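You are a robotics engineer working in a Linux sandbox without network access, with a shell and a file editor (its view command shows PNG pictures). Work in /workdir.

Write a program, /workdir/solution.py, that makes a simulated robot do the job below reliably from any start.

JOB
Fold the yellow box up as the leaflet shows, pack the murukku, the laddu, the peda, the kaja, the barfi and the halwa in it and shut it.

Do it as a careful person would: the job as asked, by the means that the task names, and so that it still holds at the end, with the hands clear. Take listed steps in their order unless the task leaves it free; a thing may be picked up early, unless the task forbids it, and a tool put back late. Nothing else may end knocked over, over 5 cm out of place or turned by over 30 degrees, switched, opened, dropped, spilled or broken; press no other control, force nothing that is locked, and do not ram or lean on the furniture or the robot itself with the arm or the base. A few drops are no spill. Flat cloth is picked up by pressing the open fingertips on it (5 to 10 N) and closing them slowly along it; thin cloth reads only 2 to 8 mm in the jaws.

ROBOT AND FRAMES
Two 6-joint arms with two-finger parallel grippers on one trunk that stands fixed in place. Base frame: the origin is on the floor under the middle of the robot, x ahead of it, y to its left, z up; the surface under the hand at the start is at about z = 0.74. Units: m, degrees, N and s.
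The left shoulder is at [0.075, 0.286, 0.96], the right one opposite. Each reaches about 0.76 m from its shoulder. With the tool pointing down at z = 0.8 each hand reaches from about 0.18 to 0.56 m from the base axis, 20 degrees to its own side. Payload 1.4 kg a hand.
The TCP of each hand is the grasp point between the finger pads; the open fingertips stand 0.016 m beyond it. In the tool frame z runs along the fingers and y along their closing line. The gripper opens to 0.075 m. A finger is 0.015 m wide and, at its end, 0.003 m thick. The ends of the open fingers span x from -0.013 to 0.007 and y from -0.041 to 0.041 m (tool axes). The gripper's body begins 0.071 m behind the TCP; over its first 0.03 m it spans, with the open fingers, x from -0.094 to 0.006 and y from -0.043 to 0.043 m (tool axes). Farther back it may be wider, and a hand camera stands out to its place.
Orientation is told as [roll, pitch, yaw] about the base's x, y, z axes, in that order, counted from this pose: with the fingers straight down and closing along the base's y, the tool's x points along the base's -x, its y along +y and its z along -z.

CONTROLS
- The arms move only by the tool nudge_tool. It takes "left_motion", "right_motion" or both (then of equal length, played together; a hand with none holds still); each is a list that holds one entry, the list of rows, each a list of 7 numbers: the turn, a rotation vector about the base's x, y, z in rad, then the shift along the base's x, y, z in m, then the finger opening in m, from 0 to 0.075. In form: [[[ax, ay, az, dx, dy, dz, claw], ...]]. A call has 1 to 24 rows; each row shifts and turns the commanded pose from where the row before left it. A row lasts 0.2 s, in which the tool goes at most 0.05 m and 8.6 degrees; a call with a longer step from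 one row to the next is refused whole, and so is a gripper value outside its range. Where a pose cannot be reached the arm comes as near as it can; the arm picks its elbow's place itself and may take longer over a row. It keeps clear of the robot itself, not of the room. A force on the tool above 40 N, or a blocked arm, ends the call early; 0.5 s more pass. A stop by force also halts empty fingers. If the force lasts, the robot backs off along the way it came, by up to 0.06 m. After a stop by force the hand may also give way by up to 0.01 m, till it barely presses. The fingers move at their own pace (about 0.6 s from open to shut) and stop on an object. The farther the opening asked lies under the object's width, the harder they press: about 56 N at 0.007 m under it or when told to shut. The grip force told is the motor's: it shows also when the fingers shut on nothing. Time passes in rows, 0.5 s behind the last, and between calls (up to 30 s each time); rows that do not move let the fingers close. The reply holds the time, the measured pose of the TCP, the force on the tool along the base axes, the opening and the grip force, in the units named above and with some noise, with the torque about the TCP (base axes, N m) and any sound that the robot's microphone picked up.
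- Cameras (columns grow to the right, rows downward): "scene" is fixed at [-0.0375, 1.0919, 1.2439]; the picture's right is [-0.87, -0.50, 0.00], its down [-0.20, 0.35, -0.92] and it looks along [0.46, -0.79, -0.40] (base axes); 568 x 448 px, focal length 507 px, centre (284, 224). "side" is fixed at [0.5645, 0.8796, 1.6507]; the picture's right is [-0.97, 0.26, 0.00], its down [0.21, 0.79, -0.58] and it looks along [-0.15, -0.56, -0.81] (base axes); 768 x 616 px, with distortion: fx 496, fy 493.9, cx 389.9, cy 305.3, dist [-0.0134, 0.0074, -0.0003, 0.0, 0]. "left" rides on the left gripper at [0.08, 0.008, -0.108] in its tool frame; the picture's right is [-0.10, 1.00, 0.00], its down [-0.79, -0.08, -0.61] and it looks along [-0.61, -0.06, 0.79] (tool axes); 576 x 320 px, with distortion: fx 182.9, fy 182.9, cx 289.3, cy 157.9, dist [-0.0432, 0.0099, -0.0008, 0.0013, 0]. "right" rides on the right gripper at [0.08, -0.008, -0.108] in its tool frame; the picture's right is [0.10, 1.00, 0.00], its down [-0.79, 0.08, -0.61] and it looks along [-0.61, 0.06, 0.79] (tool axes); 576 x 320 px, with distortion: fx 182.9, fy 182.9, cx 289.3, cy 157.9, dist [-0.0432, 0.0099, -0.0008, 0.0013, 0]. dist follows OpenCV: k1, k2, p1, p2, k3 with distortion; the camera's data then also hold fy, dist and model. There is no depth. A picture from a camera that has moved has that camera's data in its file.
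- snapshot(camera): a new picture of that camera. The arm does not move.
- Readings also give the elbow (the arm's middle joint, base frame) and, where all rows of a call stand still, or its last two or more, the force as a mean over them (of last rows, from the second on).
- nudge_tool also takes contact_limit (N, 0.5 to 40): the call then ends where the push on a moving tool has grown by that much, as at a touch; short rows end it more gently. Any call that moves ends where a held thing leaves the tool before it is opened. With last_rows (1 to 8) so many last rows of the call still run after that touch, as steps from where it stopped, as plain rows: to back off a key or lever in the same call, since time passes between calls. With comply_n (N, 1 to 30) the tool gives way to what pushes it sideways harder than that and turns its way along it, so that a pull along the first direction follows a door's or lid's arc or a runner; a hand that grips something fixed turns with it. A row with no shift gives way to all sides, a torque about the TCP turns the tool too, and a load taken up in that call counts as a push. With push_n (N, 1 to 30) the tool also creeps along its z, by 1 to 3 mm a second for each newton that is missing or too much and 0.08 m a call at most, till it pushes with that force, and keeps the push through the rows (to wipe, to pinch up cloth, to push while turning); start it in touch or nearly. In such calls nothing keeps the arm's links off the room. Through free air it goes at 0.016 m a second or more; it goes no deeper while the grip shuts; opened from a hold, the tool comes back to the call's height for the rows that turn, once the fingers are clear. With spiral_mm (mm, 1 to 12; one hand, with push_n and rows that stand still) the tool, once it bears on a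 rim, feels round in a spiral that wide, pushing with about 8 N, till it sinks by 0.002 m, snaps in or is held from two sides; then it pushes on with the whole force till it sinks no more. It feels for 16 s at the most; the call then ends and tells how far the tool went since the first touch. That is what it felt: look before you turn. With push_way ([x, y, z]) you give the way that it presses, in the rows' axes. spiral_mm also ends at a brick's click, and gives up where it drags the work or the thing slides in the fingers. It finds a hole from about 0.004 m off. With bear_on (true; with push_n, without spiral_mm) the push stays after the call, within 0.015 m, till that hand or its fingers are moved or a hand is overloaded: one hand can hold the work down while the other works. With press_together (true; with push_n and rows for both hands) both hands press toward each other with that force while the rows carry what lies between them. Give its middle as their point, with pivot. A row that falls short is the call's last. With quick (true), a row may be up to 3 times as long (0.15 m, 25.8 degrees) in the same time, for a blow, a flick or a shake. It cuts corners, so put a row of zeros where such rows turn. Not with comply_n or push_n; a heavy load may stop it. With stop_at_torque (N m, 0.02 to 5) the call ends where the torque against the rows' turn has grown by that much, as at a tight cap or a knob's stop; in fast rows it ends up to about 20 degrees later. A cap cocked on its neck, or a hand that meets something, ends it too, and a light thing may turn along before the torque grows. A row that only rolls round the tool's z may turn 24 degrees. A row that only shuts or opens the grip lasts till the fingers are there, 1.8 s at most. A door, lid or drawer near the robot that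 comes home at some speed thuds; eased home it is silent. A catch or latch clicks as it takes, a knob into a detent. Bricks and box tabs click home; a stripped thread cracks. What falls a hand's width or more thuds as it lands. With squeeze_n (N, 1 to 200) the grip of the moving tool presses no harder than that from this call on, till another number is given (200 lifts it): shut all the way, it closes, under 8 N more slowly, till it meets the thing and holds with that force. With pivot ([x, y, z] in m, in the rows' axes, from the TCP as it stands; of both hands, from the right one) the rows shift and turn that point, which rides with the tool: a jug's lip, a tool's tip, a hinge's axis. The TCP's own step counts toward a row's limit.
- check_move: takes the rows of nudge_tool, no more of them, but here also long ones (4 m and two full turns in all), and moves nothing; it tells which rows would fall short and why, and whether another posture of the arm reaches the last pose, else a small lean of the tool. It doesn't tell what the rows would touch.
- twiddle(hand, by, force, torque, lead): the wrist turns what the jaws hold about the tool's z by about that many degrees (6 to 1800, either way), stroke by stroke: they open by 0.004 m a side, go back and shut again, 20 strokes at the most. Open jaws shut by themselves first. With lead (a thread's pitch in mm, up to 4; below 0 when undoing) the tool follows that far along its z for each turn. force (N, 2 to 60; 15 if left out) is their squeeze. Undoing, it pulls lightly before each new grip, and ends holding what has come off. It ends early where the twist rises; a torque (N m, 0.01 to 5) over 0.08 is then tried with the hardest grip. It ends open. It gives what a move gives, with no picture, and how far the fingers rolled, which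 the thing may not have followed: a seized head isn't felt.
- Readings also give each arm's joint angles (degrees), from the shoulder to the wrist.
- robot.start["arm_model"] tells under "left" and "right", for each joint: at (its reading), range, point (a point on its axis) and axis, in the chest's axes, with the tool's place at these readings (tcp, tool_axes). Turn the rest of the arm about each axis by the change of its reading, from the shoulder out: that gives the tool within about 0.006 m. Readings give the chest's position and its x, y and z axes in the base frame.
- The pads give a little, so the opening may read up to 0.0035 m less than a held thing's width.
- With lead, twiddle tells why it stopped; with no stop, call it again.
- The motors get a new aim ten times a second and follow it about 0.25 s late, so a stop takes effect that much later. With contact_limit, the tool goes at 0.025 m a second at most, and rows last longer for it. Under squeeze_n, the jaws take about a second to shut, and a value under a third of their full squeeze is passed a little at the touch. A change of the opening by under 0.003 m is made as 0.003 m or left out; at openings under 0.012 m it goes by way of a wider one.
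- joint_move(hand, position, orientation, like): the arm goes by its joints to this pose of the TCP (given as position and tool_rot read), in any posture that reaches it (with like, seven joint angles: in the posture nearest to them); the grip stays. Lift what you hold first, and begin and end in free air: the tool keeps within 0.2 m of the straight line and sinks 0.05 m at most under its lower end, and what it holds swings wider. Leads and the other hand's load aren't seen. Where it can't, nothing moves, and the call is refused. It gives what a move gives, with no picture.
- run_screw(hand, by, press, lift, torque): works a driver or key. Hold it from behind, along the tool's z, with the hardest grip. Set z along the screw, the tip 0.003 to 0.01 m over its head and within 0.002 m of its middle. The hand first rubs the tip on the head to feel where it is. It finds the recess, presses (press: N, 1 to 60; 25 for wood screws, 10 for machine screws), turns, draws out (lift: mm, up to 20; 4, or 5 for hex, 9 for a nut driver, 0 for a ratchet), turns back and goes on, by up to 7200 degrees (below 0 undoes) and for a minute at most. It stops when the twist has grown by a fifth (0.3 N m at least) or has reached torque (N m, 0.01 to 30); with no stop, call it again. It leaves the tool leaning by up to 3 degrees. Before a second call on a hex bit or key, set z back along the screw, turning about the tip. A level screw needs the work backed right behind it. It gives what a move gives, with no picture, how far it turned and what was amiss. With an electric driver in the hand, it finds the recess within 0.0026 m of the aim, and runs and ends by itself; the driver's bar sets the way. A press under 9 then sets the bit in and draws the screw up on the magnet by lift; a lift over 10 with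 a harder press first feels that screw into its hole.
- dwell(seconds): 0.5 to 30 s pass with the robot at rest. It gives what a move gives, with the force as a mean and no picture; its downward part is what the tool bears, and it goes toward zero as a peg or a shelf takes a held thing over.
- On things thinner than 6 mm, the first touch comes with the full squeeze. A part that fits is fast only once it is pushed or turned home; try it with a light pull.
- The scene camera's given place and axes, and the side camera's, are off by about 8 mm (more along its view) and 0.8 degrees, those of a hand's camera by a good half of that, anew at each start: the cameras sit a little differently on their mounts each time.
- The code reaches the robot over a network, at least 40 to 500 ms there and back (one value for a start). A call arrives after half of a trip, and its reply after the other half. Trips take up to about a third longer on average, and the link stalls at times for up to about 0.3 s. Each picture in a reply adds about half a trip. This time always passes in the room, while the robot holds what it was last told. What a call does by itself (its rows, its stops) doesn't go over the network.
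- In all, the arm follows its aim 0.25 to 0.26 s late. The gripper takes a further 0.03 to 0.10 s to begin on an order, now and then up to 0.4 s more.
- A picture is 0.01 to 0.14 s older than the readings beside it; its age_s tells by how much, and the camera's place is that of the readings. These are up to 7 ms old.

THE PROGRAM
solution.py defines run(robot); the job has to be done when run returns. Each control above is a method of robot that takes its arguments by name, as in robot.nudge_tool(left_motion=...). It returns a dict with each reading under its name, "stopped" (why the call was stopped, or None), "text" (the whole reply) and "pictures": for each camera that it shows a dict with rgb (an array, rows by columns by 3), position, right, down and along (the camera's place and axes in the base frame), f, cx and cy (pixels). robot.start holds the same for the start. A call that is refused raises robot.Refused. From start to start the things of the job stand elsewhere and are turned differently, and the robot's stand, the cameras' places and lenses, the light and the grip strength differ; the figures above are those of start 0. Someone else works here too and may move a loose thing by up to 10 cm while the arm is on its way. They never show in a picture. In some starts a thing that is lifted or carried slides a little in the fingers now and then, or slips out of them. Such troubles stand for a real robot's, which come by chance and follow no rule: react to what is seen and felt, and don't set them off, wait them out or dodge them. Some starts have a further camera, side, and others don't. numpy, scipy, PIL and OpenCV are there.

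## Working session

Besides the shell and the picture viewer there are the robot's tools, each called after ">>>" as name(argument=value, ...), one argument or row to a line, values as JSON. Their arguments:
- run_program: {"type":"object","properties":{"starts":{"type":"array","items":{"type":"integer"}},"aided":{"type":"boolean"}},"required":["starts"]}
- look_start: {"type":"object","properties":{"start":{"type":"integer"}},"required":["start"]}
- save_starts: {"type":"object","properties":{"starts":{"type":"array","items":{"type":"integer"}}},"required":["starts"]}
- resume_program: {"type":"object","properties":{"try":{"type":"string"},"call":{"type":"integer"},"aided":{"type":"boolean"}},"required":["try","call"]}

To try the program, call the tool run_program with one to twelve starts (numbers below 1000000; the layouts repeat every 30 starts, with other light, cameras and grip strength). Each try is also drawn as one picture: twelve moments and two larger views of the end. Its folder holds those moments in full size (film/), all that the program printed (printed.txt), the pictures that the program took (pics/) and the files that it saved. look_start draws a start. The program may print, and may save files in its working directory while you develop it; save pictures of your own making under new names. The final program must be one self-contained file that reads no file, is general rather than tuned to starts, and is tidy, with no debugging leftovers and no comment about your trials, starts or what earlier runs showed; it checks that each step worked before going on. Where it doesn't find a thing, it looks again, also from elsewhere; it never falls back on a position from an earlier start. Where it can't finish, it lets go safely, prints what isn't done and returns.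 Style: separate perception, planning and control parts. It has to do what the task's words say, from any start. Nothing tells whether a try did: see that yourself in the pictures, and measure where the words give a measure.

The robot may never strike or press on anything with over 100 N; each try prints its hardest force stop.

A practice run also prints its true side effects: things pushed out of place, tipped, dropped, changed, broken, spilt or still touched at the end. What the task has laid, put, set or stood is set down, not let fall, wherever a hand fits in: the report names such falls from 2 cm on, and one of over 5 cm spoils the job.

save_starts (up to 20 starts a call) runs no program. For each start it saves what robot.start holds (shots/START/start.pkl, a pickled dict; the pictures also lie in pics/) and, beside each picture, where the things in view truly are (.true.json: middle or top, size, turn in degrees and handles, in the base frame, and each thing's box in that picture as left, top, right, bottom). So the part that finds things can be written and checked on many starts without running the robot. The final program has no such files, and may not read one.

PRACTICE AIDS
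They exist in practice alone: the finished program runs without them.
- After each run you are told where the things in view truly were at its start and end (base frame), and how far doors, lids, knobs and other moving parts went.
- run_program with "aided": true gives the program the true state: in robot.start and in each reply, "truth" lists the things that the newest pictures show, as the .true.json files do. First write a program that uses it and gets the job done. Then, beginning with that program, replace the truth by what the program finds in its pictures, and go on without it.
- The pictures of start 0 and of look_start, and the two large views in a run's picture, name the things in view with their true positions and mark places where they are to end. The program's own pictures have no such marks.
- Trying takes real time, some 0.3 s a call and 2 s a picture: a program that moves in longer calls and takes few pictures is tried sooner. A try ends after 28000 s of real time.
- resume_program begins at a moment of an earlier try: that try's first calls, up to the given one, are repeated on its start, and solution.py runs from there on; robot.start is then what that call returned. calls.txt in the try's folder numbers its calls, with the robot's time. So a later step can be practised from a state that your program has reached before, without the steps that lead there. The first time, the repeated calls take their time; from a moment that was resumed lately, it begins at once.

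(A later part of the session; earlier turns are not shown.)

```bash
cd /workdir; wc -l src/*; cat tools/lg.sh; cat tools/sum.sh
```

```text
   348 src/a_base.py
   345 src/b_see.py
   233 src/c_plan.py
   417 src/c_steps.py
   490 src/d_control.py
   367 src/e_job.py
  2200 total
#!/bin/bash
# lg.sh START [from] [to] [width] : newest log of a start without idle lines (R=049 picks a run; Q=1 drops follow steps' routine lines)
cd /workdir; d=$(ls -d runs/${R}*_start$1 | tail -1)
awk -v a=${2:-0} -v b=${3:-9999} '/^#/{n=substr($1,2)+0} n>=a&&n<=b' $d/log.txt | grep -v -E "^#[0-9]+ (bring|let_go|stand) .*\| *$|^PLAN (anchor|touch)|^#[0-9]+ glance${Q:+|^#[0-9]+ ([0-9]|slide|stand|let_go|carry|fold_ear|bring|raise_side|pick|put|bite|tip_over)}" | sed 's/ | *$//; s/-0,/0,/g' | cut -c1-${4:-150}
#!/bin/bash
# sum.sh RUN : one block a start
for d in /workdir/runs/$1_start*; do echo "== ${d##*/} $(grep DONE $d/log.txt | sed -E 's/#([0-9]+) DONE.*/\1/' | tr '\n' ' ') $(grep DONE $d/log.txt | tail -1 | grep -o 't=.*')"; grep -E "FAIL|NONE|ALARM|GAVE|CRASH|wide|STOP (bring|retreat)" $d/log.txt | grep -v "FAIL the box is not" | sed 's/the move was stopped: //; s/; the commanded.*//' | cut -c1-${2:-130}; done
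```

```bash
cd /workdir; cat src/d_control.py
```

```text
# ======================================================================== control

FIRM, GENTLE = 45.0, 3.5    # N with which the jaws squeeze card and sweets
LEAD = 0.1                  # how far a push may put the command beyond the fingertips before the arm counts as blocked


class Hand:
    """One arm: turns wanted true poses into rows of nudge_tool, making up for the joints' friction."""

    def __init__(self, name, start):
        chest = shift(*start["chest position"])
        chest[:3, :3] = Rotation.from_matrix(np.array(start["chest axes"], float).T).as_matrix()
        self.name, self.side = name, side_of(name)
        self.arm = Arm(start["arm_model"][name], chest)
        self.way = np.zeros(6)                                     # the way each joint last turned
        self.run = np.zeros(6)                                     # and how far it has come that way
        self.lags = []                                             # drag terms and lags seen in free air
        self.touches = [0.0]                                       # by how much the fingertips stood lower than thought
        self.variety = 0.0                                         # how much chance counts in its plans; grows with failures
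        self.read(start)
        self.arm.eye = inverse(self.arm.chain(self.q)[0]) @ told_pose(start["pictures"][name])
        self.grip = float(np.clip(self.opening, 0.0, WIDE))
        self.restart()

    def restart(self):
        """Take the measured pose as the commanded one, as the robot does after a stop."""
        self.adrift = True
        self.aim = self.command = self.q                           # joint angles last wanted and commanded
        self.push = np.zeros(3)                                    # force last wanted
        self.sent = self.arm.chain(self.q)[0] @ shift(z=-TIP)      # pose last commanded
        self.rows = []

    def read(self, reply):
        tcp = shift(*reply[self.name + "_position"])
        tcp[:3, :3] = Rotation.from_euler("xyz", reply[self.name + "_tool_rot"], degrees=True).as_matrix()
        self.q = self.arm.angles(tcp @ DOWN @ shift(z=TIP))
        self.opening, self.joints = reply[self.name + "_grip_width"], reply[self.name + "_joint angles"]
        self.force = np.array(reply[self.name + "_force"], float)

    def pose(self):
        """Where the fingertips are, with the links bent by what the motors' lag says they push."""
        lag = self.command - self.q
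        band = [self.arm.drag_terms(self.q, np.full(6, way), self.push) @ self.arm.drag for way in (-1.0, 1.0)]
        torques = Arm.STIFFNESS * np.radians(lag - np.clip(lag, *band))
        return self.arm.pose(self.q - Arm.SAG * torques, self.way)

    def learn_drag(self):
        """After a move in free air, refit the friction to how far the joints trail."""
        terms = self.arm.drag_terms(self.q, self.way, self.push)
        self.lags += list(np.c_[terms, self.command - self.q - terms @ Arm.DRAG_MEAN][np.abs(self.run) > 2.0])
        if self.lags:
            terms, lags = np.array(self.lags)[:, :-1] * Arm.DRAG_SPREAD, np.clip(np.array(self.lags)[:, -1], -2.0, 2.0)
            self.arm.drag = Arm.DRAG_MEAN + Arm.DRAG_SPREAD * np.linalg.solve(terms.T @ terms + 0.1 * np.eye(13), terms.T @ lags)

    def learn_height(self, pose):
        """While the fingertips stand on something, at this pose's height, correct the height of the arm but not of its camera."""
        before = np.median(self.touches)
        self.touches += [np.clip(before + self.tip()[2] - pose[2, 3], -0.006, 0.006)] * 2
        self.arm.errors = self.arm.errors - (np.median(self.touches) - before) * np.isin(np.arange(17), (8, 13))
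        note('touch', self.name[0], round(self.touches[-1] * 1000, 1), 'tilt', round(np.degrees(np.arccos(-pose[2, 2]))))  # DEV

    def tip(self):
        return self.pose()[:3, 3]

    def holding(self):
        return self.grip == 0.0 and self.opening > 0.002

    def goal(self):
        return self.arm.pose(self.aim)

    def postures(self):
        return Postures(self.arm, self.aim, self.grip, self.push)

    def add_row(self, q, push):
        """Queue the row that takes the joints to q while the fingertips push with that force."""
        push = push * LEAD / max(LEAD, norm((self.arm.pose(q + self.arm.give(q, push)) - self.arm.pose(q))[:3, 3]))
        self.way = np.clip(self.way + (q - self.aim + 0.2 * self.arm.give(q, push - self.push)) / 0.06, -1.0, 1.0)
        self.run = np.where(self.run * self.way >= np.abs(self.run), self.run, 0.0) + q - self.aim
        self.command = np.clip(q + self.arm.drag_terms(q, self.way, push) @ self.arm.drag + self.arm.give(q, push),
                               self.arm.limits[:, 0] + 1.2, self.arm.limits[:, 1] - 1.2)
        tcp = self.arm.chain(self.command)[0] @ shift(z=-TIP)
        self.rows.append([*np.radians(turn_between(self.sent, tcp)), *(tcp - self.sent)[:3, 3], self.grip])
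        self.aim, self.sent, self.push = q, tcp, push

    def to(self, pose=None, grip=None, force=np.zeros(3), step=0.03, rows=1):
        """Queue a straight move to a pose, during which the push changes evenly to the one given."""
        poses = between(self.goal(), self.goal() if pose is None else pose, step)
        path = np.vstack([self.aim, self.aim if pose is None else self.arm.solve(poses)]).clip(*self.arm.limits.T)
        before, opening, count = self.push, self.grip, max(rows, len(poses))
        for part in np.arange(1, count + 1) / count:
            if grip is not None:
                self.grip = float(grip if pose is None else opening * (1.0 - part) + grip * part)
            q = np.array([np.interp(part, np.linspace(0.0, 1.0, len(path)), angles) for angles in path.T])
            self.add_row(q, before + (force - before) * part)
        return self

    def rise(self, height):
        return self.to(shift(z=height) @ self.goal(), step=0.015)

    def back_off(self):
        return self.to(self.goal() @ shift(z=-0.06), step=0.015)

    def parked(self):
        return shift(0.29, 0.38 * self.side, 0.95) @ leaning(15.0, 0.0, 20.0 * self.side)

    def swing(self, way):
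        """Queue a move by the joints through these postures."""
        for q in way:
            count = max(np.abs(q - self.aim).max() / 7.0, norm((self.arm.pose(q) - self.goal())[:3, 3]) / 0.035)
            for step in np.linspace(self.aim, q, int(np.ceil(count - 0.01)) + 1)[1:]:
                self.add_row(step, np.zeros(3))
        return self


class Rig:
    """The robot: both hands and their cameras."""

    def __init__(self, robot):
        self.robot = robot
        self.hands = [Hand(name, robot.start) for name in HANDS]
        self.clicks = 0

    def other(self, hand):
        return self.hands[hand is self.hands[0]]

    def view(self, hand, reply=None):
        picture = (reply or self.robot.snapshot(camera=hand.name))["pictures"][hand.name]
        return View(picture, hand.arm, hand.way, hand.opening, self.other(hand).postures().true)

    def views(self, reply=None):
        return [self.view(hand, reply) for hand in self.hands]

    def play(self, rest=1, squeeze=FIRM):
        """Run the queued rows of one or both hands together, followed by some rows at rest."""
        moving = [hand for hand in self.hands if hand.rows]
        count = max(len(hand.rows) for hand in moving) + rest
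        table = np.array([hand.rows + [[0.0] * 6 + [hand.grip]] * (count - len(hand.rows)) for hand in moving])
        splits = np.ceil(np.maximum(norm(table[..., :3]) / 0.148, norm(table[..., 3:6]) / 0.049).max(0) + 1e-9)
        table[..., :6] /= splits[:, None]
        table = np.repeat(table, splits.astype(int), axis=1)
        for first in range(0, table.shape[1], 24):
            motions = {hand.name + "_motion": [part[first:first + 24].tolist()] for hand, part in zip(moving, table)}
            reply = self.robot.nudge_tool(**motions, squeeze_n=squeeze)
            self.clicks += str(reply.get("heard")).count("click")
            if reply.get("heard"): note('heard', reply["heard"])  # DEV
            for hand in self.hands:
                hand.rows = []
                hand.read(reply)
            short = "".join(reply[key] for key in reply if "out of reach" in key)
            if reply["stopped"] or short:
                self.recover(dict(zip(moving, table[:, first:])), reply["stopped"], short)
                gentle = not reply["stopped"] or "left the tool" in reply["stopped"]
                raise (Hitch if gentle else Failure)(reply["stopped"] or short)

    def push_on(self):
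        """Play a piece of a stroke. The card is meant to slide along the jaws, so a hitch is no reason to end the stroke."""
        wanted = {hand: (hand.goal(), hand.push) for hand in self.hands}
        try:
            self.play()
        except Hitch:
            for hand, (goal, push) in wanted.items():
                hand.to(goal, force=push, rows=3)
            with contextlib.suppress(Hitch):
                self.play()

    def recover(self, rows, stopped, short):
        """A stop makes the measured poses the commanded ones; a row that falls short leaves the later ones unplayed."""
        settled, last = self.robot.dwell(seconds=1.0), max(map(int, re.findall(r"row (\d+)", short)), default=24)
        for hand in self.hands:
            sent = hand.sent
            hand.read(settled)
            hand.restart()
            if not stopped:
                for row in rows.get(hand, [])[last:][::-1]:
                    sent = placed(turn_by(-np.degrees(row[:3])) @ sent, sent[:3, 3] - row[3:6])
                hand.sent = sent

    def anchor(self, hand):
        """Rows are steps from the commanded pose, so after a stop that pose has to be set anew."""
        orientation = Rotation.from_matrix((hand.sent @ DOWN)[:3, :3]).as_euler("xyz", degrees=True)
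        with contextlib.suppress(self.robot.Refused):
            reply = self.robot.joint_move(hand=hand.name, position=hand.sent[:3, 3].tolist(), orientation=orientation.tolist(), like=hand.joints)
            note('anchor', hand.name, reply['text'][:100].replace('\n', ' '))  # DEV
            hand.read(reply)
            hand.adrift = bool(reply["stopped"])

    def bring(self, goals, blocks, squeeze=FIRM):
        """Take the hands through free air to their poses."""
        for hand in self.hands:
            if hand.adrift:
                self.anchor(hand)
        for ways in plan_moves(self.hands, goals, blocks):
            for hand, way in ways.items():
                hand.swing(way).to(rows=1 if abs(hand.grip - hand.opening) < 0.005 else max(1, 5 - len(hand.rows)))
            self.play(0, squeeze)
            for hand in ways:
                hand.learn_drag()

    def retreat(self):
        """Stop pushing, let go and draw the hands back from the work, and apart if they are in each other's way."""
        for hand in self.hands:
            hand.to(hand.pose(), rows=2)
            if hand.opening > 0.001:
                hand.to(grip=np.clip(hand.opening + 0.02, 0.055, WIDE), rows=4)
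        with contextlib.suppress(Failure):
            self.play()
        waiting = [hand for hand in self.hands if hand.tip()[2] < TABLE_Z + 0.2]
        for apart, hand in itertools.product((0.0, 0.02, 0.04), self.hands):
            if hand in waiting:
                with contextlib.suppress(Failure):
                    hand.to(shift(0.0, apart * hand.side, apart) @ hand.goal() @ shift(z=apart - 0.06), step=0.015)
                    self.play()
                    waiting.remove(hand)


def follow(rig, hand, stroke, push, most, step):
    """Push a flap along a stroke, feeling out the force that it takes. Gives the index that was reached."""
    points = stroke.poses[:, :3, 3]
    along = np.r_[0.0, np.cumsum(norm(np.diff(points, axis=0)))]
    reached = aim = stalls = 0
    for _ in range(int(3 * along[-1] / step) + 6):
        if along[reached] > along[-1] - 0.003 or stalls > 1:
            break
        aim = np.clip(np.searchsorted(along, along[reached] + step), aim, len(points) - 1)
        hand.to(stroke.poses[aim], stroke.grips[aim], stroke.forces[aim] + push * stroke.ways[aim], rows=3)
        rig.tag = f'{aim}/{len(points) - 1} t{push:.1f}'  # DEV
        rig.push_on()
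        off = norm(points - hand.tip())
        if off.min() > 0.025:
            break
        stalls = stalls + (push >= most) if along[off.argmin()] < along[reached] + 0.002 else 0
        reached = off.argmin()
        push = np.clip(push + 130.0 * (along[aim] - along[reached]), 0.0, most)
    return reached


def bent_to(box, name, hand):
    """The angle of a flap on whose outer face the shut fingers press."""
    corners = apply(inverse(box.frame(name, 0.0)) @ hand.pose(), [(x, y, 0.0) for x in (-0.006, 0.006) for y in (-0.004, 0.004)])
    return (bearing(corners[:, 0], corners[:, 2]) + np.degrees(CARD / 2 / norm(corners[:, ::2]))).max()


def stand(rig, poses):
    """Set shut fingers down on the card or the table."""
    for hand, pose in poses.items():
        hand.to(shift(z=0.012) @ pose, rows=3).to(pose, rows=4).to(force=-7.0 * Z, rows=4)
    rig.play()
    for hand, pose in poses.items():
        hand.learn_height(pose)


def hold_down(rig, helper, pose):
    stand(rig, {helper: pose})
    helper.to(pose, force=-HOLD * Z, rows=3)
    rig.play(0)


def let_go(rig, helper):
    helper.to(force=-5.0 * Z, rows=2).to(rows=2).rise(0.06)
    rig.play()


def slide(rig, box, target, plan):
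    stand(rig, {hand: first for hand, (first, _) in plan.items()})
    for (hand, (first, last)), move in itertools.product(plan.items(), between(box.pose, target, 0.008, 2.0) @ inverse(box.pose)):
        hand.to(move @ first, force=2.6 * unit((last - first)[:3, 3]) - 7.0 * Z)
    for _ in range(4):
        rig.play()
        short = {hand: (last[:3, 3] - hand.tip()) * [1, 1, 0] for hand, (_, last) in plan.items()}
        if max(map(norm, short.values())) < 0.005:
            break
        for hand in plan:
            hand.to(force=hand.push + 150.0 * short[hand], rows=3)
    else:
        rig.play()
    for hand in plan:
        hand.to(force=-7.0 * Z, rows=3).to(rows=2).rise(0.07)
    rig.play()


def carry(rig, box, target, plan):
    """Squeeze the sides upright between both hands and move the box along the table."""
    for hand, (aside, touch, _, _) in plan.items():
        squeeze = 3.5 * unit((touch - aside)[:3, 3])
        hand.to(aside, step=0.015).to(touch, rows=4).to(force=squeeze, rows=3)
        for move in between(box.pose, target, 0.012, 3.0) @ inverse(box.pose):
            hand.to(move @ touch, force=squeeze)
    rig.play()
    for hand, (_, _, touch, aside) in plan.items():
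        hand.to(touch, rows=3).to(aside, rows=3).rise(0.05)
    rig.play()


def crease_side(rig, box, name, hand, stroke, bend):
    """Press a side that leans far over down to this angle."""
    for push in np.arange(7.0, 24.0, 1.2):
        if bent_to(box, name, hand) > bend or hand.force[2] > 21.0:
            break
        hand.to(stroke.poses[-1], force=push * stroke.ways[-1], rows=2)
        rig.tag = f'{bent_to(box, name, hand):.0f} crease {push:.1f}'  # DEV
        rig.push_on()
    note('bent', round(bent_to(box, name, hand)), 'for', round(bend))  # DEV


def raise_side(rig, box, name, bend, plan):
    """Ratchet a side up by its edge, then bend it so far over that it springs back to upright."""
    (worker, path), (helper, (hold,)) = plan.items()
    stand(rig, {worker: path[0], helper: hold})
    level = shift(z=np.clip(worker.tip()[2] - path[0, 2, 3], -0.003, 0.003))
    box, path = box.at(level @ box.pose), level @ path
    out, first = box.frame(name, 0.0)[:3, 0], max(0.0, box.angles[name] - 2.0)
    for _ in range(6):
        last = 32.0 + 2.6 * first if first < 17.0 else 125.0 if first < 55.0 else 150.0
        poses, _, forces, _ = stroke = side_stroke(box, name, path[3 if first < 4.0 else -1], first, last)
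        seat, *rocks = path[1:4] if first < 4.0 else poses[:1]
        down = -np.interp(first, (12.0, 20.0), (5.0, 0.0)) * Z
        worker.to(shift(*(0.006 * out)) @ seat, force=down, step=0.008, rows=3).to(seat, force=down, rows=3)
        helper.to(hold, force=-PIN * Z, rows=len(worker.rows)).to(force=forces[0] * [-0.65, -0.65, 0.0] - PIN * Z, rows=6)
        worker.to(force=forces[0] + down, rows=6)
        if rocks: rig.play()  # DEV
        for pose in rocks:
            worker.to(force=forces[0] + down / 2, rows=2).to(pose, force=worker.push, rows=8)
            rig.play()  # DEV
        worker.to(force=worker.push)  # DEV
        rig.play()
        slid = out @ (seat[:3, 3] - worker.tip()) - 0.003
        if slid > 0.022:
            break
        if slid > 0.003 and first < 30.0:
            box, path, poses[:] = box.at(shift(*(-slid * out)) @ box.pose), shift(*(-slid * out)) @ path, shift(*(-slid * out)) @ poses
        reached = follow(rig, worker, stroke, *((5.0, 9.0, 0.01) if last < 90.0 else (5.0, 7.0, 0.014)))
        if first + reached > 128.0:
            crease_side(rig, box, name, worker, stroke, bend)
        for k in range(reached, max(0, int(80.0 - first)), -14):
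            worker.to(poses[k])
        worker.to(placed(poses[0], [*(poses[0, :2, 3] + 0.016 * out[:2]), max(worker.goal()[2, 3], worker.tip()[2])]), rows=5)
        helper.to(force=-HOLD * Z, rows=4)
        rig.play()
        if not first + 3.0 < sprung(first + reached) < 69.0:
            break
        first = sprung(first + reached)
    worker.rise(0.04)
    let_go(rig, helper)


def fold_ear(rig, box, name, last, plan):
    (worker, path), (helper, (hold,)) = plan.items()
    hold_down(rig, helper, hold)
    worker.to(path[0], step=0.012)
    reached = follow(rig, worker, ear_stroke(box, name, path, ear_angles(box, name, last)), 1.5, 2.5, 0.022)
    for k in np.linspace(reached, max(0, reached - 20), 5).astype(int):
        worker.to(path[k])
    worker.rise(0.065)
    rig.play()
    let_go(rig, helper)


def tip_over(rig, plan):
    (hand, path), = plan.items()
    hand.to(path[0], step=0.012).to(rows=1).to(grip=0.0, rows=5).to(force=-6.0 * Z, rows=2)
    for pose in path[1:]:
        hand.to(pose, force=-6.0 * Z, rows=2)
    rig.play(squeeze=25.0)
    for pose in path[-2::-1]:
        hand.to(pose, force=-4.0 * Z)
    hand.to(rows=3).to(grip=0.034, rows=3).back_off()
    rig.play(squeeze=25.0)


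def roll_front(rig, box, plan):
    """Raise the front wall by its free edge, roll that over the ears and pinch it home."""
    (worker, path), (helper, (hold,)) = plan.items()
    depth = min(0.108 * np.sin(np.radians(box.angles["front wall"])), 0.016)
    poses, _, forces, grips = stroke = front_stroke(box, path[0], front_keys(box), depth)
    aside = shift(*(-0.012 * box.pose[:3, 0])) @ poses[0]
    hold_down(rig, helper, hold)
    worker.to(aside, grips[0], step=0.01).to(rows=1).to(poses[0], force=forces[0] / 2, rows=2).to(force=forces[0], rows=3)
    helper.to(force=forces[0] * [-0.4, -0.4, 0.0] - HOLD * Z, rows=len(worker.rows))
    rig.play()
    if follow(rig, worker, stroke, 2.0, 8.0, 0.015) > len(poses) - 25:
        pinch_home(rig, box, worker)
    else:
        worker.to(rows=2).rise(TABLE_Z + 0.13 - worker.goal()[2, 3])
    helper.to(force=-HOLD * Z, rows=4)
    rig.play()
    let_go(rig, helper)


def pinch_home(rig, box, hand):
    """Squeeze the two walls together and rock them, which lifts the tabs over the floor into their slots."""
    upright = inverse(box.pose) @ hand.goal()

    def at(u, lean):
        return box.pose @ placed(turn(-Y, lean) @ upright, [u, upright[1, 3], 0.011])

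    hand.to(at(-0.077, 0.0), 0.03, -4.0 * Z, rows=4).to(force=-4.0 * Z, rows=2).to(at(-0.081, 0.0), 0.0, -2.0 * Z, rows=5)
    rig.play(3, 16.0)
    for ahead, squeeze in ((8.0, 50.0), (12.0, 60.0)):
        for u, lean, force in ((-0.081, ahead, 30.0), (-0.083, 0.0, squeeze), (-0.083, -6.0, squeeze)):
            hand.to(at(u, lean), rows=5)
            rig.play(2, force)
        if rig.clicks > 1:
            break
    hand.to(at(-0.083, 0.0), rows=2).to(grip=0.016, rows=3).to(grip=0.06, rows=4).rise(0.07)


def lift_lid(rig, box, plan, blocks):
    """Draw the box to its pose, tilt it, put a finger under a wing and swing the lid up with the back wall."""
    (worker, path), (helper, (pinch, flat, raised)) = plan.items()
    helper.to(pinch, step=0.012).to(rows=1).to(grip=0.0, rows=6).to(flat, step=0.015).to(raised, rows=5)
    rig.play()
    rig.bring({worker: path[0]}, blocks)
    worker.to(path[1], step=0.012)
    rig.play()
    helper.to(tilted(box.pose, -3.0) @ inverse(box.pose) @ flat, force=-3.0 * Z, rows=6)
    rig.play()
    stroke = lid_stroke(box, path[1], worker.side, np.arange(23.0, 133.5))
    for k in range(follow(rig, worker, stroke, 2.5, 4.0, 0.045), 10, -8):
        worker.to(stroke.poses[k])
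    worker.back_off()
    rig.play()
    helper.to(flat, rows=4).to(grip=0.04, rows=3).back_off()
    rig.play()


def bite(rig, plan):
    for part in (range(1, 2), range(2, 4), range(4, 8), range(8, 12)):
        for (hand, path), k in itertools.product(plan.items(), part):
            hand.to(path[k], BITE[k], rows=4)
        rig.play(2, 35.0)


def crease_tuck(rig, plan):
    (worker, path), (helper, (_, pinch)) = plan.items()
    helper.to(pinch, step=0.012).to(rows=1).to(grip=0.0, rows=6)
    rig.play()
    bite(rig, {worker: path})
    helper.to(grip=0.04, rows=3).back_off()
    rig.play()


def pick(rig, hand, path):
    above, near, take = path
    hand.to(near).to(take, step=0.008).to(rows=1).to(grip=0.0, rows=2)
    rig.play(squeeze=GENTLE)
    hand.to(above, step=0.015)
    rig.play(squeeze=GENTLE)


def put(rig, hand, path):
    above, near, place = path
    hand.to(near, step=0.018).to(shift(z=-0.001) @ place, step=0.008)
    rig.play(squeeze=GENTLE)
    hand.to(grip=min(hand.opening + 0.012, WIDE), rows=2).to(above, step=0.015)
    rig.play(squeeze=GENTLE)


def lower_lid(rig, box, plan):
    """Squeeze the wings in between two fingertips and swing the lid down until they stick inside the sides."""
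    strokes, squeeze = {hand: wing_stroke(box, hand.side, 0.0, 0.0)[0] for hand in plan}, 5.5
    for part in ([0, 1], [2], [3], [3], [4, 5, 6, 7], [8, 9, 10], [11, 12, 13], [14, 15], [16, 17, 18]):
        for (hand, path), k in itertools.product(plan.items(), part):
            hand.to(path[k], force=strokes[hand].forces[k] + squeeze * strokes[hand].ways[k], rows=3)
        rig.tag = f'{part[-1]} s{squeeze:.1f}'  # DEV
        rig.play()
        if part[-1] > 2:
            short = sum(strokes[hand].ways[-1] @ (path[part[-1], :3, 3] - hand.tip()) for hand, path in plan.items())
            squeeze = np.clip(squeeze + 120.0 * short, 3.0, 9.0)
    for hand, path in plan.items():
        hand.to(rows=4).to(shift(*(-0.025 * strokes[hand].ways[-1])) @ path[-1], rows=3).rise(0.05)
    rig.play()


def tuck_in(rig, box, plan):
    (worker, path), (helper, (behind, stop)) = plan.items()
    helper.to(behind, step=0.015).to(stop, rows=3)
    rig.play()
    for pose, (*_, push, press) in zip(path[1:], TUCK[1:]):
        worker.to(pose, force=push * box.pose[:3, 0] - press * Z, rows=3)
        helper.to(stop, force=-0.8 * push * box.pose[:3, 0], rows=3)
        rig.push_on()
    helper.to(rows=2).to(behind, rows=2).rise(0.06)
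    worker.to(grip=worker.grip + 0.006, force=worker.push, rows=3).to(rows=3).rise(0.06)
    rig.play()


def press_lid(rig, plan):
    for hand, (pose,) in plan.items():
        hand.to(pose, step=0.012).to(force=-7.0 * Z, rows=4).to(force=-7.0 * Z, rows=3).to(rows=3).rise(0.06)
    rig.play()
```

```bash
cd /workdir; cat src/e_job.py
```

```text
# ======================================================================== the job

# Wishes for the left hand's view (the right one mirrors it): lean ahead, lean to the left, yaw and distance.
CALIBRATION = [(5, -10, -40, 0.3), (0, 0, -85, 0.24), (25, -25, -30, 0.26), (30, 0, 20, 0.3),
               (5, -25, 60, 0.25), (0, 0, 10, 0.34), (0, 15, -20, 0.22), (15, -5, -55, 0.21)]
OUTLOOKS = [(10, -12, -45, 0.28), (0, -5, -20, 0.33), (10, -25, -75, 0.3)]
# The poses that the box should have before it's worked on differ in how far ahead it lies.
NEAREST, NEAR, MIDDLE, FAR = 0.34, 0.365, 0.42, 0.445
LOWERED = {"back wall": 80.0, "lid": 56.0}


def spread(spans):
    """A doubt: all the ways in which some hinges may stand, each within its span of angles."""
    return dict(zip(spans, grid(*(np.arange(*span) for span in spans.values()))))


def about(box, names, span, step):
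    return spread({name: (box.angles[name] - span, box.angles[name] + span + 1.0, step) for name in names})


def both(hinge, *span):
    return [spread({hand + hinge: span}) for hand in HANDS]


def front_doubt():
    """The front wall is latched, or it has sprung back from somewhere on its way."""
    stages = [(0, 0), (15, 0), (30, 2), (45, 4), (50, 15), (52, 32), (55, 50)]
    rows = [[Box.LATCHED[name] for name in FRONT]] + [(wall, *stage) for wall in range(5, 66, 4) for stage in stages]
    return dict(zip(FRONT, np.transpose(rows)))


def lid_doubts():
    """The lid is down with its flap tucked in, or anywhere with its flap out. Each wing is inside the box or not."""
    totals = np.r_[182.0:166.0:-3.0, 176.0:18.0:-3.0]
    wall, wing = np.interp(totals, (19.0, 55.0, 95.0, 135.0), (5.0, 37.0, 65.0, 89.5)), np.where(totals > 135.0, 89.0, 56.0)
    flap = np.r_[[92.0] * 6, np.interp(totals[6:], (173.0, 176.0), (63.0, 45.0))]
    return ([{"back wall": wall, "lid": totals - wall, "tuck flap": flap, "left wing": wing, "right wing": wing}]
            + [{hand + " wing": (89.0, 56.0, 40.0, 20.0, 0.0)} for hand in HANDS])


class Job:
    """Takes the steps in their order, looks after each and repeats what did not work."""

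    def __init__(self, rig):
        self.rig, self.planner = rig, Planner(rig.hands)
        self.box = self.tray = None
        self.doubts = []                    # how hinges may have changed since the last look
        self.loose, self.packed = {}, {}    # poses of sweets, in the base frame and in the box's
        self.bends = {}                     # how far hinges have been overbent
        self.wary = True

    def steps(self):
        """For each step: its name, what does it, and the least angles that show it done."""
        steps = [("raise the " + name, functools.partial(self.raise_side, name), {name: 88.5}) for name in ("right side", "left side")]
        for name in ("right front ear", "left front ear", "right back ear", "left back ear"):
            steps.append(("fold the " + name, functools.partial(self.fold_ear, name), {name: 81.5}))
        return steps + [
            ("roll the front wall over", self.close_front, {"front wall": 84.0, "inner wall": 85.0}),
            ("raise the back wall", self.lift_lid, {"back wall": 28.0, "lid": 9.0}),
            ("fold the wings", self.crease_wings, {"left wing": 42.0, "right wing": 42.0}),
            ("fold the tuck flap", self.crease_tuck, {"tuck flap": 50.0}),
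            ("pack the sweets", self.pack, None),
            ("lower the lid", self.lower_lid, LOWERED),
            ("tuck the flap in", self.tuck_in, {"lid": 76.0, "tuck flap": 85.0}),
            ("press the lid home", self.press_home, None)]

    def reached(self, goal, slack=0.0):
        return all(self.box.angles[name] > least - slack for name, least in goal.items())

    def achieve(self, act, goal):
        if goal is None:
            return act()
        for failures, slack in enumerate((0.0, 0.0, 1.0, 3.0, 4.0, 5.0, 5.0)):
            if self.reached(goal, slack):
                return
            self.attempt(act, failures)
            self.look()
        if not self.reached(goal, 5.0):
            raise Failure("it did not work, though tried again and again")

    def attempt(self, act, failures):
        """Tells whether the act ran through. The more often it has failed, the more its plans are varied."""
        for hand in self.rig.hands:
            hand.variety = np.interp(failures, (0, 1, 5), (0.0, 0.1, 1.0))
        try:
            act()
            return True
        except Failure as failure:
            print("Trying again:", failure)
            self.rig.retreat()
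            return False

    # ---- looking

    def take_views(self, targets, wish):
        for hand in self.rig.hands:
            hand.grip = 0.0
        self.rig.bring(self.planner.views(self.box, targets, wish), self.planner.blocks(self.box))
        return self.rig.views()

    def survey(self):
        """Find the blank, the tray and the leaflet, and calibrate the arms."""
        views, self.box = self.rig.views(self.rig.robot.start), Box(shift(0.4, 0.1, TABLE_Z))
        for yaw in (10.0, -15.0, 30.0):
            for hand in self.rig.hands:
                hand.grip = 0.0
            self.rig.bring({hand: shift(0.32, 0.08 + 0.16 * hand.side, 0.96) @ leaning(5.0, 0.0, yaw) for hand in self.rig.hands}, [])
            views += self.rig.views()
            self.box = find_blank(views, self.box)[0]
            self.planner.furnish(leaflet=find_leaflet(views, self.box))
            views = []
            for wish in CALIBRATION:
                with contextlib.suppress(Failure):
                    views += self.take_views(apply(self.box.pose, [(0.0, 0.08, 0.0), (0.0, -0.1, 0.0)]), wish)
            (self.box, share), self.tray = find_blank(views, self.box), find_tray(views)
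            note('survey', len(views), round(share, 2), np.round(find_leaflet(views, self.box), 2).tolist())  # DEV
            if len(views) >= 10 and share > 0.85 and self.tray is not None:
                return self.planner.furnish(self.tray, find_leaflet(views, self.box))
            views = []
        raise Failure("the blank and the tray were not found")

    def look(self):
        """Find the box anew, with the hinges that are in doubt. If it fits poorly, doubt more of them and look from elsewhere."""
        points = self.box.edges(Box.moved_by([name for doubt in self.doubts for name in doubt] or ["floor"]))[0]
        target = (self.box.pose[:3, 3] + points.mean(0)) / 2
        best, top, tray = None, 0.55, None
        for wish in OUTLOOKS:
            with contextlib.suppress(Failure):
                views = self.take_views([target, target], wish)
                found, share = find_box(views, self.box, self.doubts)
                self.judge(views, found)  # DEV
                if share > top:
                    best, top, tray = found, share, find_tray(views)
            if top > 0.75:
                break
            settled = {"left side", "right side"}.union(self.box.held(), *self.doubts)
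            self.doubts = self.doubts + [about(self.box, [name], 40, 4) for name, angle in self.box.angles.items() if abs(angle) > 8.0 and name not in settled]
        if best is None:
            raise Failure("the box was not found")
        self.box, self.doubts, self.tray = best, [], self.tray if tray is None else tray
        self.planner.furnish(self.tray)

    def look_for_sweets(self):
        """Find every sweet that isn't known to be in the box, and check on those that are."""
        found, sure = {}, set()
        box, tray = self.box.pose[:3, 3], self.tray[:3, 3]
        for targets, wish in (([box, tray], (0, 0, 0, 0.27)), ([box, tray + 0.08 * X], (10, 0, -30, 0.33)),
                              ([box, (box + tray) / 2], (0, -10, -60, 0.3)), ([(box + tray) / 2, tray], (10, 0, 20, 0.33))):
            with contextlib.suppress(Failure):
                for view in self.take_views(targets, wish):
                    for name, fit in find_sweets(view, self.box, self.tray, self.sweets()).items():
                        found[name] = min(fit, found.get(name, fit), key=lambda fit: fit[0])
            self.judge_sweets(found)  # DEV
            sure = {name for name, (doubt, _) in found.items() if doubt < 2.3}
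            if len(sure | set(self.packed)) == len(SWEETS):
                break
        self.loose = {}
        for name in sure | set(found) - set(self.packed):
            self.packed.pop(name, None)
            if self.box.holds(found[name][1]):
                self.packed[name] = inverse(self.box.pose) @ found[name][1]
            else:
                self.loose[name] = found[name][1]

    def sweets(self):
        return self.loose | {name: self.box.pose @ pose for name, pose in self.packed.items()}

    def check_box(self, views):
        """Make sure that the box has not been moved, unless it has just been looked for because of that."""
        self.wary = not (self.wary and box_has_moved(views, self.box))
        self.judge_glance(views)  # DEV
        if not self.wary:
            raise Failure("the box is not where it was")

    # ---- getting ready

    def approach(self, goals, grips=(0.0, 0.0)):
        for hand, grip in zip(goals, grips):
            hand.grip = grip
        self.rig.bring({hand: hand.parked() for hand in self.rig.hands} | goals, self.planner.blocks(self.box))
        self.check_box([self.rig.view(hand) for hand in goals])

    def hover(self, plan, height=0.06):
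        self.approach({hand: shift(z=height) @ path[0] for hand, path in plan.items()})

    def move_box(self, target):
        plan = self.planner.move(self.box, target)
        if self.box.braced():
            self.hover(plan, 0.04)
            self.doubts = both(" side", 76, 104, 3)
            carry(self.rig, self.box, target, plan)
        else:
            self.hover(plan)
            slide(self.rig, self.box, target, plan)
        self.box = self.box.at(target)

    def station(self, x, planning, *details, reluctance=1.8):
        """Have the box lie about this far ahead, at a pose for which the step can be planned, and give that plan."""
        def plan_at(pose):
            plan = planning(self.box.at(pose), *details)
            if pose is not self.box.pose:
                self.planner.move(self.box, pose)
            return plan

        for moves in range(1, 5):
            pose, plan = first_plan(self.planner.places(self.box, x, reluctance * moves), plan_at)
            if pose is self.box.pose:
                return plan
            self.move_box(pose)
            self.look()
        raise Failure("the box does not come to lie where the hands have room")

    def overbend(self, name, first, rest):
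        """How far to bend a hinge for it to come to this rest, going by where it came to rest the last time."""
        short = rest - self.box.angles[name]
        self.bends[name] = min(self.bends.get(name, first) + (short < 25.0) * np.clip(short / 0.6, 0.0, 10.0), first + 16.0)
        return self.bends[name]

    # ---- the steps

    def raise_side(self, name):
        plan = self.station(NEAR, self.planner.raise_side, name)
        self.hover(plan, 0.06 + 0.04 * (self.box.angles[name] > 30.0))
        ears = [name.replace("side", end) for end in ("front ear", "back ear")]
        bend = self.overbend(name, 156.0, 92.0)
        box, self.box = self.box, self.box.folded({name: 92.0})
        self.doubts = [spread({name: (0, 110, 3)})] + [spread({ear: (-52, 20, 4)}) for ear in ears]
        raise_side(self.rig, box, name, bend, plan)

    def fold_ear(self, name):
        last = self.overbend(name, 162.0, 85.0)
        plan = self.station(MIDDLE if "front" in name else NEAR, self.planner.fold_ear, name, last)
        self.hover(plan)
        box, self.box = self.box, self.box.folded({name: sprung(last)})
        self.doubts = [spread({Box.PARENT[name]: (66, 112, 3)}), spread({name: (-50, 130, 3)})]
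        fold_ear(self.rig, box, name, last, plan)

    def mend_ears(self, end):
        for name in (f"{hand} {end} ear" for hand in HANDS):
            self.achieve(functools.partial(self.fold_ear, name), {name: 79.0})

    def close_front(self):
        self.mend_ears("front")
        if self.box.angles["front wall"] < 12.0:
            plan = self.station(FAR, self.planner.tip_over)
            self.approach({hand: path[0] @ shift(z=-0.06) for hand, path in plan.items()}, [0.034])
            self.box = self.box.folded({"front wall": 21.0})
            self.doubts = [spread({"front wall": (0, 50, 2)}), *both(" side", 70, 104, 3), *both(" front ear", 45, 112, 3)]
            tip_over(self.rig, plan)
            self.look()
        if not self.reached({"front wall": 12.0, "left front ear": 74.0, "right front ear": 74.0}):
            raise Failure("the front wall still lies flat, or an ear has come undone")
        if not self.reached({"left side": 89.0, "right side": 89.0}):
            self.move_box(self.box.pose)
            self.look()
        plan = self.station(FAR, self.planner.roll_front)
        self.hover(plan)
        self.doubts, self.rig.clicks = [front_doubt(), *both(" back ear", 60, 110, 3)], 0
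        try:
            roll_front(self.rig, self.box, plan)
        finally:
            if self.rig.clicks > 1:
                self.box, self.doubts = self.box.folded(Box.LATCHED), self.doubts[1:]

    def lift_lid(self):
        self.mend_ears("back")
        target, plan = first_plan(self.planner.places(self.box, NEAR, 0.0), functools.partial(self.planner.lift_lid, self.box))
        _, helper = plan
        self.approach({helper: plan[helper][0] @ shift(z=-0.06)}, [0.04])
        box, self.box = self.box.at(target), self.box.at(target).folded({"back wall": 40.0, "lid": 17.0})
        self.doubts = [spread({"back wall": (0, 70, 3), "lid": (0, 40, 5)})]
        lift_lid(self.rig, box, plan, self.planner.blocks(box.at(tilted(target, 17.0))))

    def crease_wings(self):
        plan = self.station(NEAREST, self.planner.crease_wings)
        self.approach({hand: path[0] for hand, path in plan.items()}, [BITE[0], BITE[0]])
        self.box = self.box.folded({"left wing": 56.0, "right wing": 56.0})
        self.doubts = [about(self.box, ("back wall", "lid"), 9, 3)] + both(" wing", 0, 100, 5)
        bite(self.rig, plan)

    def crease_tuck(self):
        plan = self.station(NEAREST, self.planner.crease_tuck, reluctance=3.0)
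        self.approach({hand: path[0] for hand, path in plan.items()}, [BITE[0], 0.04])
        self.box = self.box.folded({"tuck flap": 65.0})
        self.doubts = [about(self.box, ("back wall", "lid"), 9, 3), spread({"tuck flap": (0, 110, 5)})]
        crease_tuck(self.rig, plan)

    def pack(self):
        self.look_for_sweets()
        failures = 0
        for _ in range(4 * len(SWEETS)):
            if self.loose and failures < 7:
                failures = 0 if self.attempt(self.pack_next, failures) else failures + 1
                if failures or not self.loose:
                    self.look()
                    self.look_for_sweets()
        if len(self.packed) < len(SWEETS):
            raise Failure("not in the box: " + ", ".join(name for name in SWEETS if name not in self.packed))

    def pack_next(self):
        rig, name = self.rig, next(name for name in SWEETS if name in self.loose)
        (hand, path), = self.station(NEAREST, self.planner.pack, self.loose, self.packed, reluctance=4.0).items()
        hand.grip = min(SWEETS[name][0] + 0.026, WIDE)
        rig.bring({rig.other(hand): rig.other(hand).parked(), hand: path[0]}, self.planner.blocks(self.box))
        found = find_sweets(rig.view(hand), self.box, self.tray, self.sweets())
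        self.judge_sweets({n: found[n] for n in found if n == name})  # DEV
        take = correction(name, self.loose[name], found.get(name)) @ path[:3]
        pick(rig, hand, take)
        try:
            card = [block.grown(0.018) for block in panel_blocks(self.box)] + [Block(self.box.pose, [-0.1, -0.11, 0.0], [0.1, 0.11, 0.06])]
            rig.bring({hand: path[3]}, self.planner.blocks() + card, GENTLE)
            self.check_box([rig.view(hand)])
        except Failure:
            if hand.holding():
                rig.bring({hand: take[0]}, self.planner.blocks(self.box), GENTLE)
                put(rig, hand, take)
            raise
        if not hand.holding():
            raise Failure(f"the {name} is not in the fingers")
        put(rig, hand, path[3:])
        self.packed[name] = inverse(self.box.pose) @ path[5] @ inverse(path[2]) @ self.loose.pop(name)

    def lower_lid(self):
        plan = self.station(NEAREST, self.planner.lower_lid, reluctance=3.0)
        self.hover(plan, 0.04)
        box, self.box = self.box, self.box.folded({"back wall": 89.0, "lid": 68.0, "left wing": 89.0, "right wing": 89.0})
        self.doubts = lid_doubts()
        lower_lid(self.rig, box, plan)

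    def tuck_in(self):
        self.achieve(self.lower_lid, LOWERED)
        plan = self.station(NEAREST, self.planner.tuck_in, reluctance=4.0)
        (worker, path), (helper, stops) = plan.items()
        self.approach({worker: path[0], helper: shift(z=0.06) @ stops[0]}, [0.036, 0.0])
        self.box = self.box.folded({"lid": 90.0, "tuck flap": 90.0})
        self.doubts = lid_doubts()
        tuck_in(self.rig, self.box, plan)

    def press_lid(self):
        plan = self.station(NEAREST, self.planner.press_lid, reluctance=20.0)
        self.hover(plan)
        press_lid(self.rig, plan)

    def press_home(self):
        for failures in range(4):
            pressed = self.attempt(self.press_lid, failures)
            self.doubts = lid_doubts()
            self.look()
            if pressed and self.reached({"lid": 87.0, "tuck flap": 80.0, "left wing": 80.0, "right wing": 80.0}):
                return
        raise Failure("the lid does not stay shut")


def run(robot):
    job = Job(Rig(robot))
    steps = [("find the things", job.survey, None)] + job.steps()
    for number, (_, act, goal) in enumerate(steps):
        try:
            job.achieve(act, goal)
        except (Failure, robot.Refused) as failure:
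            print(f"Not done: {', '.join(task for task, _, _ in steps[number:])} ({failure}).")
            job.rig.retreat()
            break
    else:
        print("The box is folded, packed and shut.")
    with contextlib.suppress(Failure):
        job.rig.bring({hand: hand.parked() for hand in job.rig.hands}, job.planner.blocks(job.box))
```

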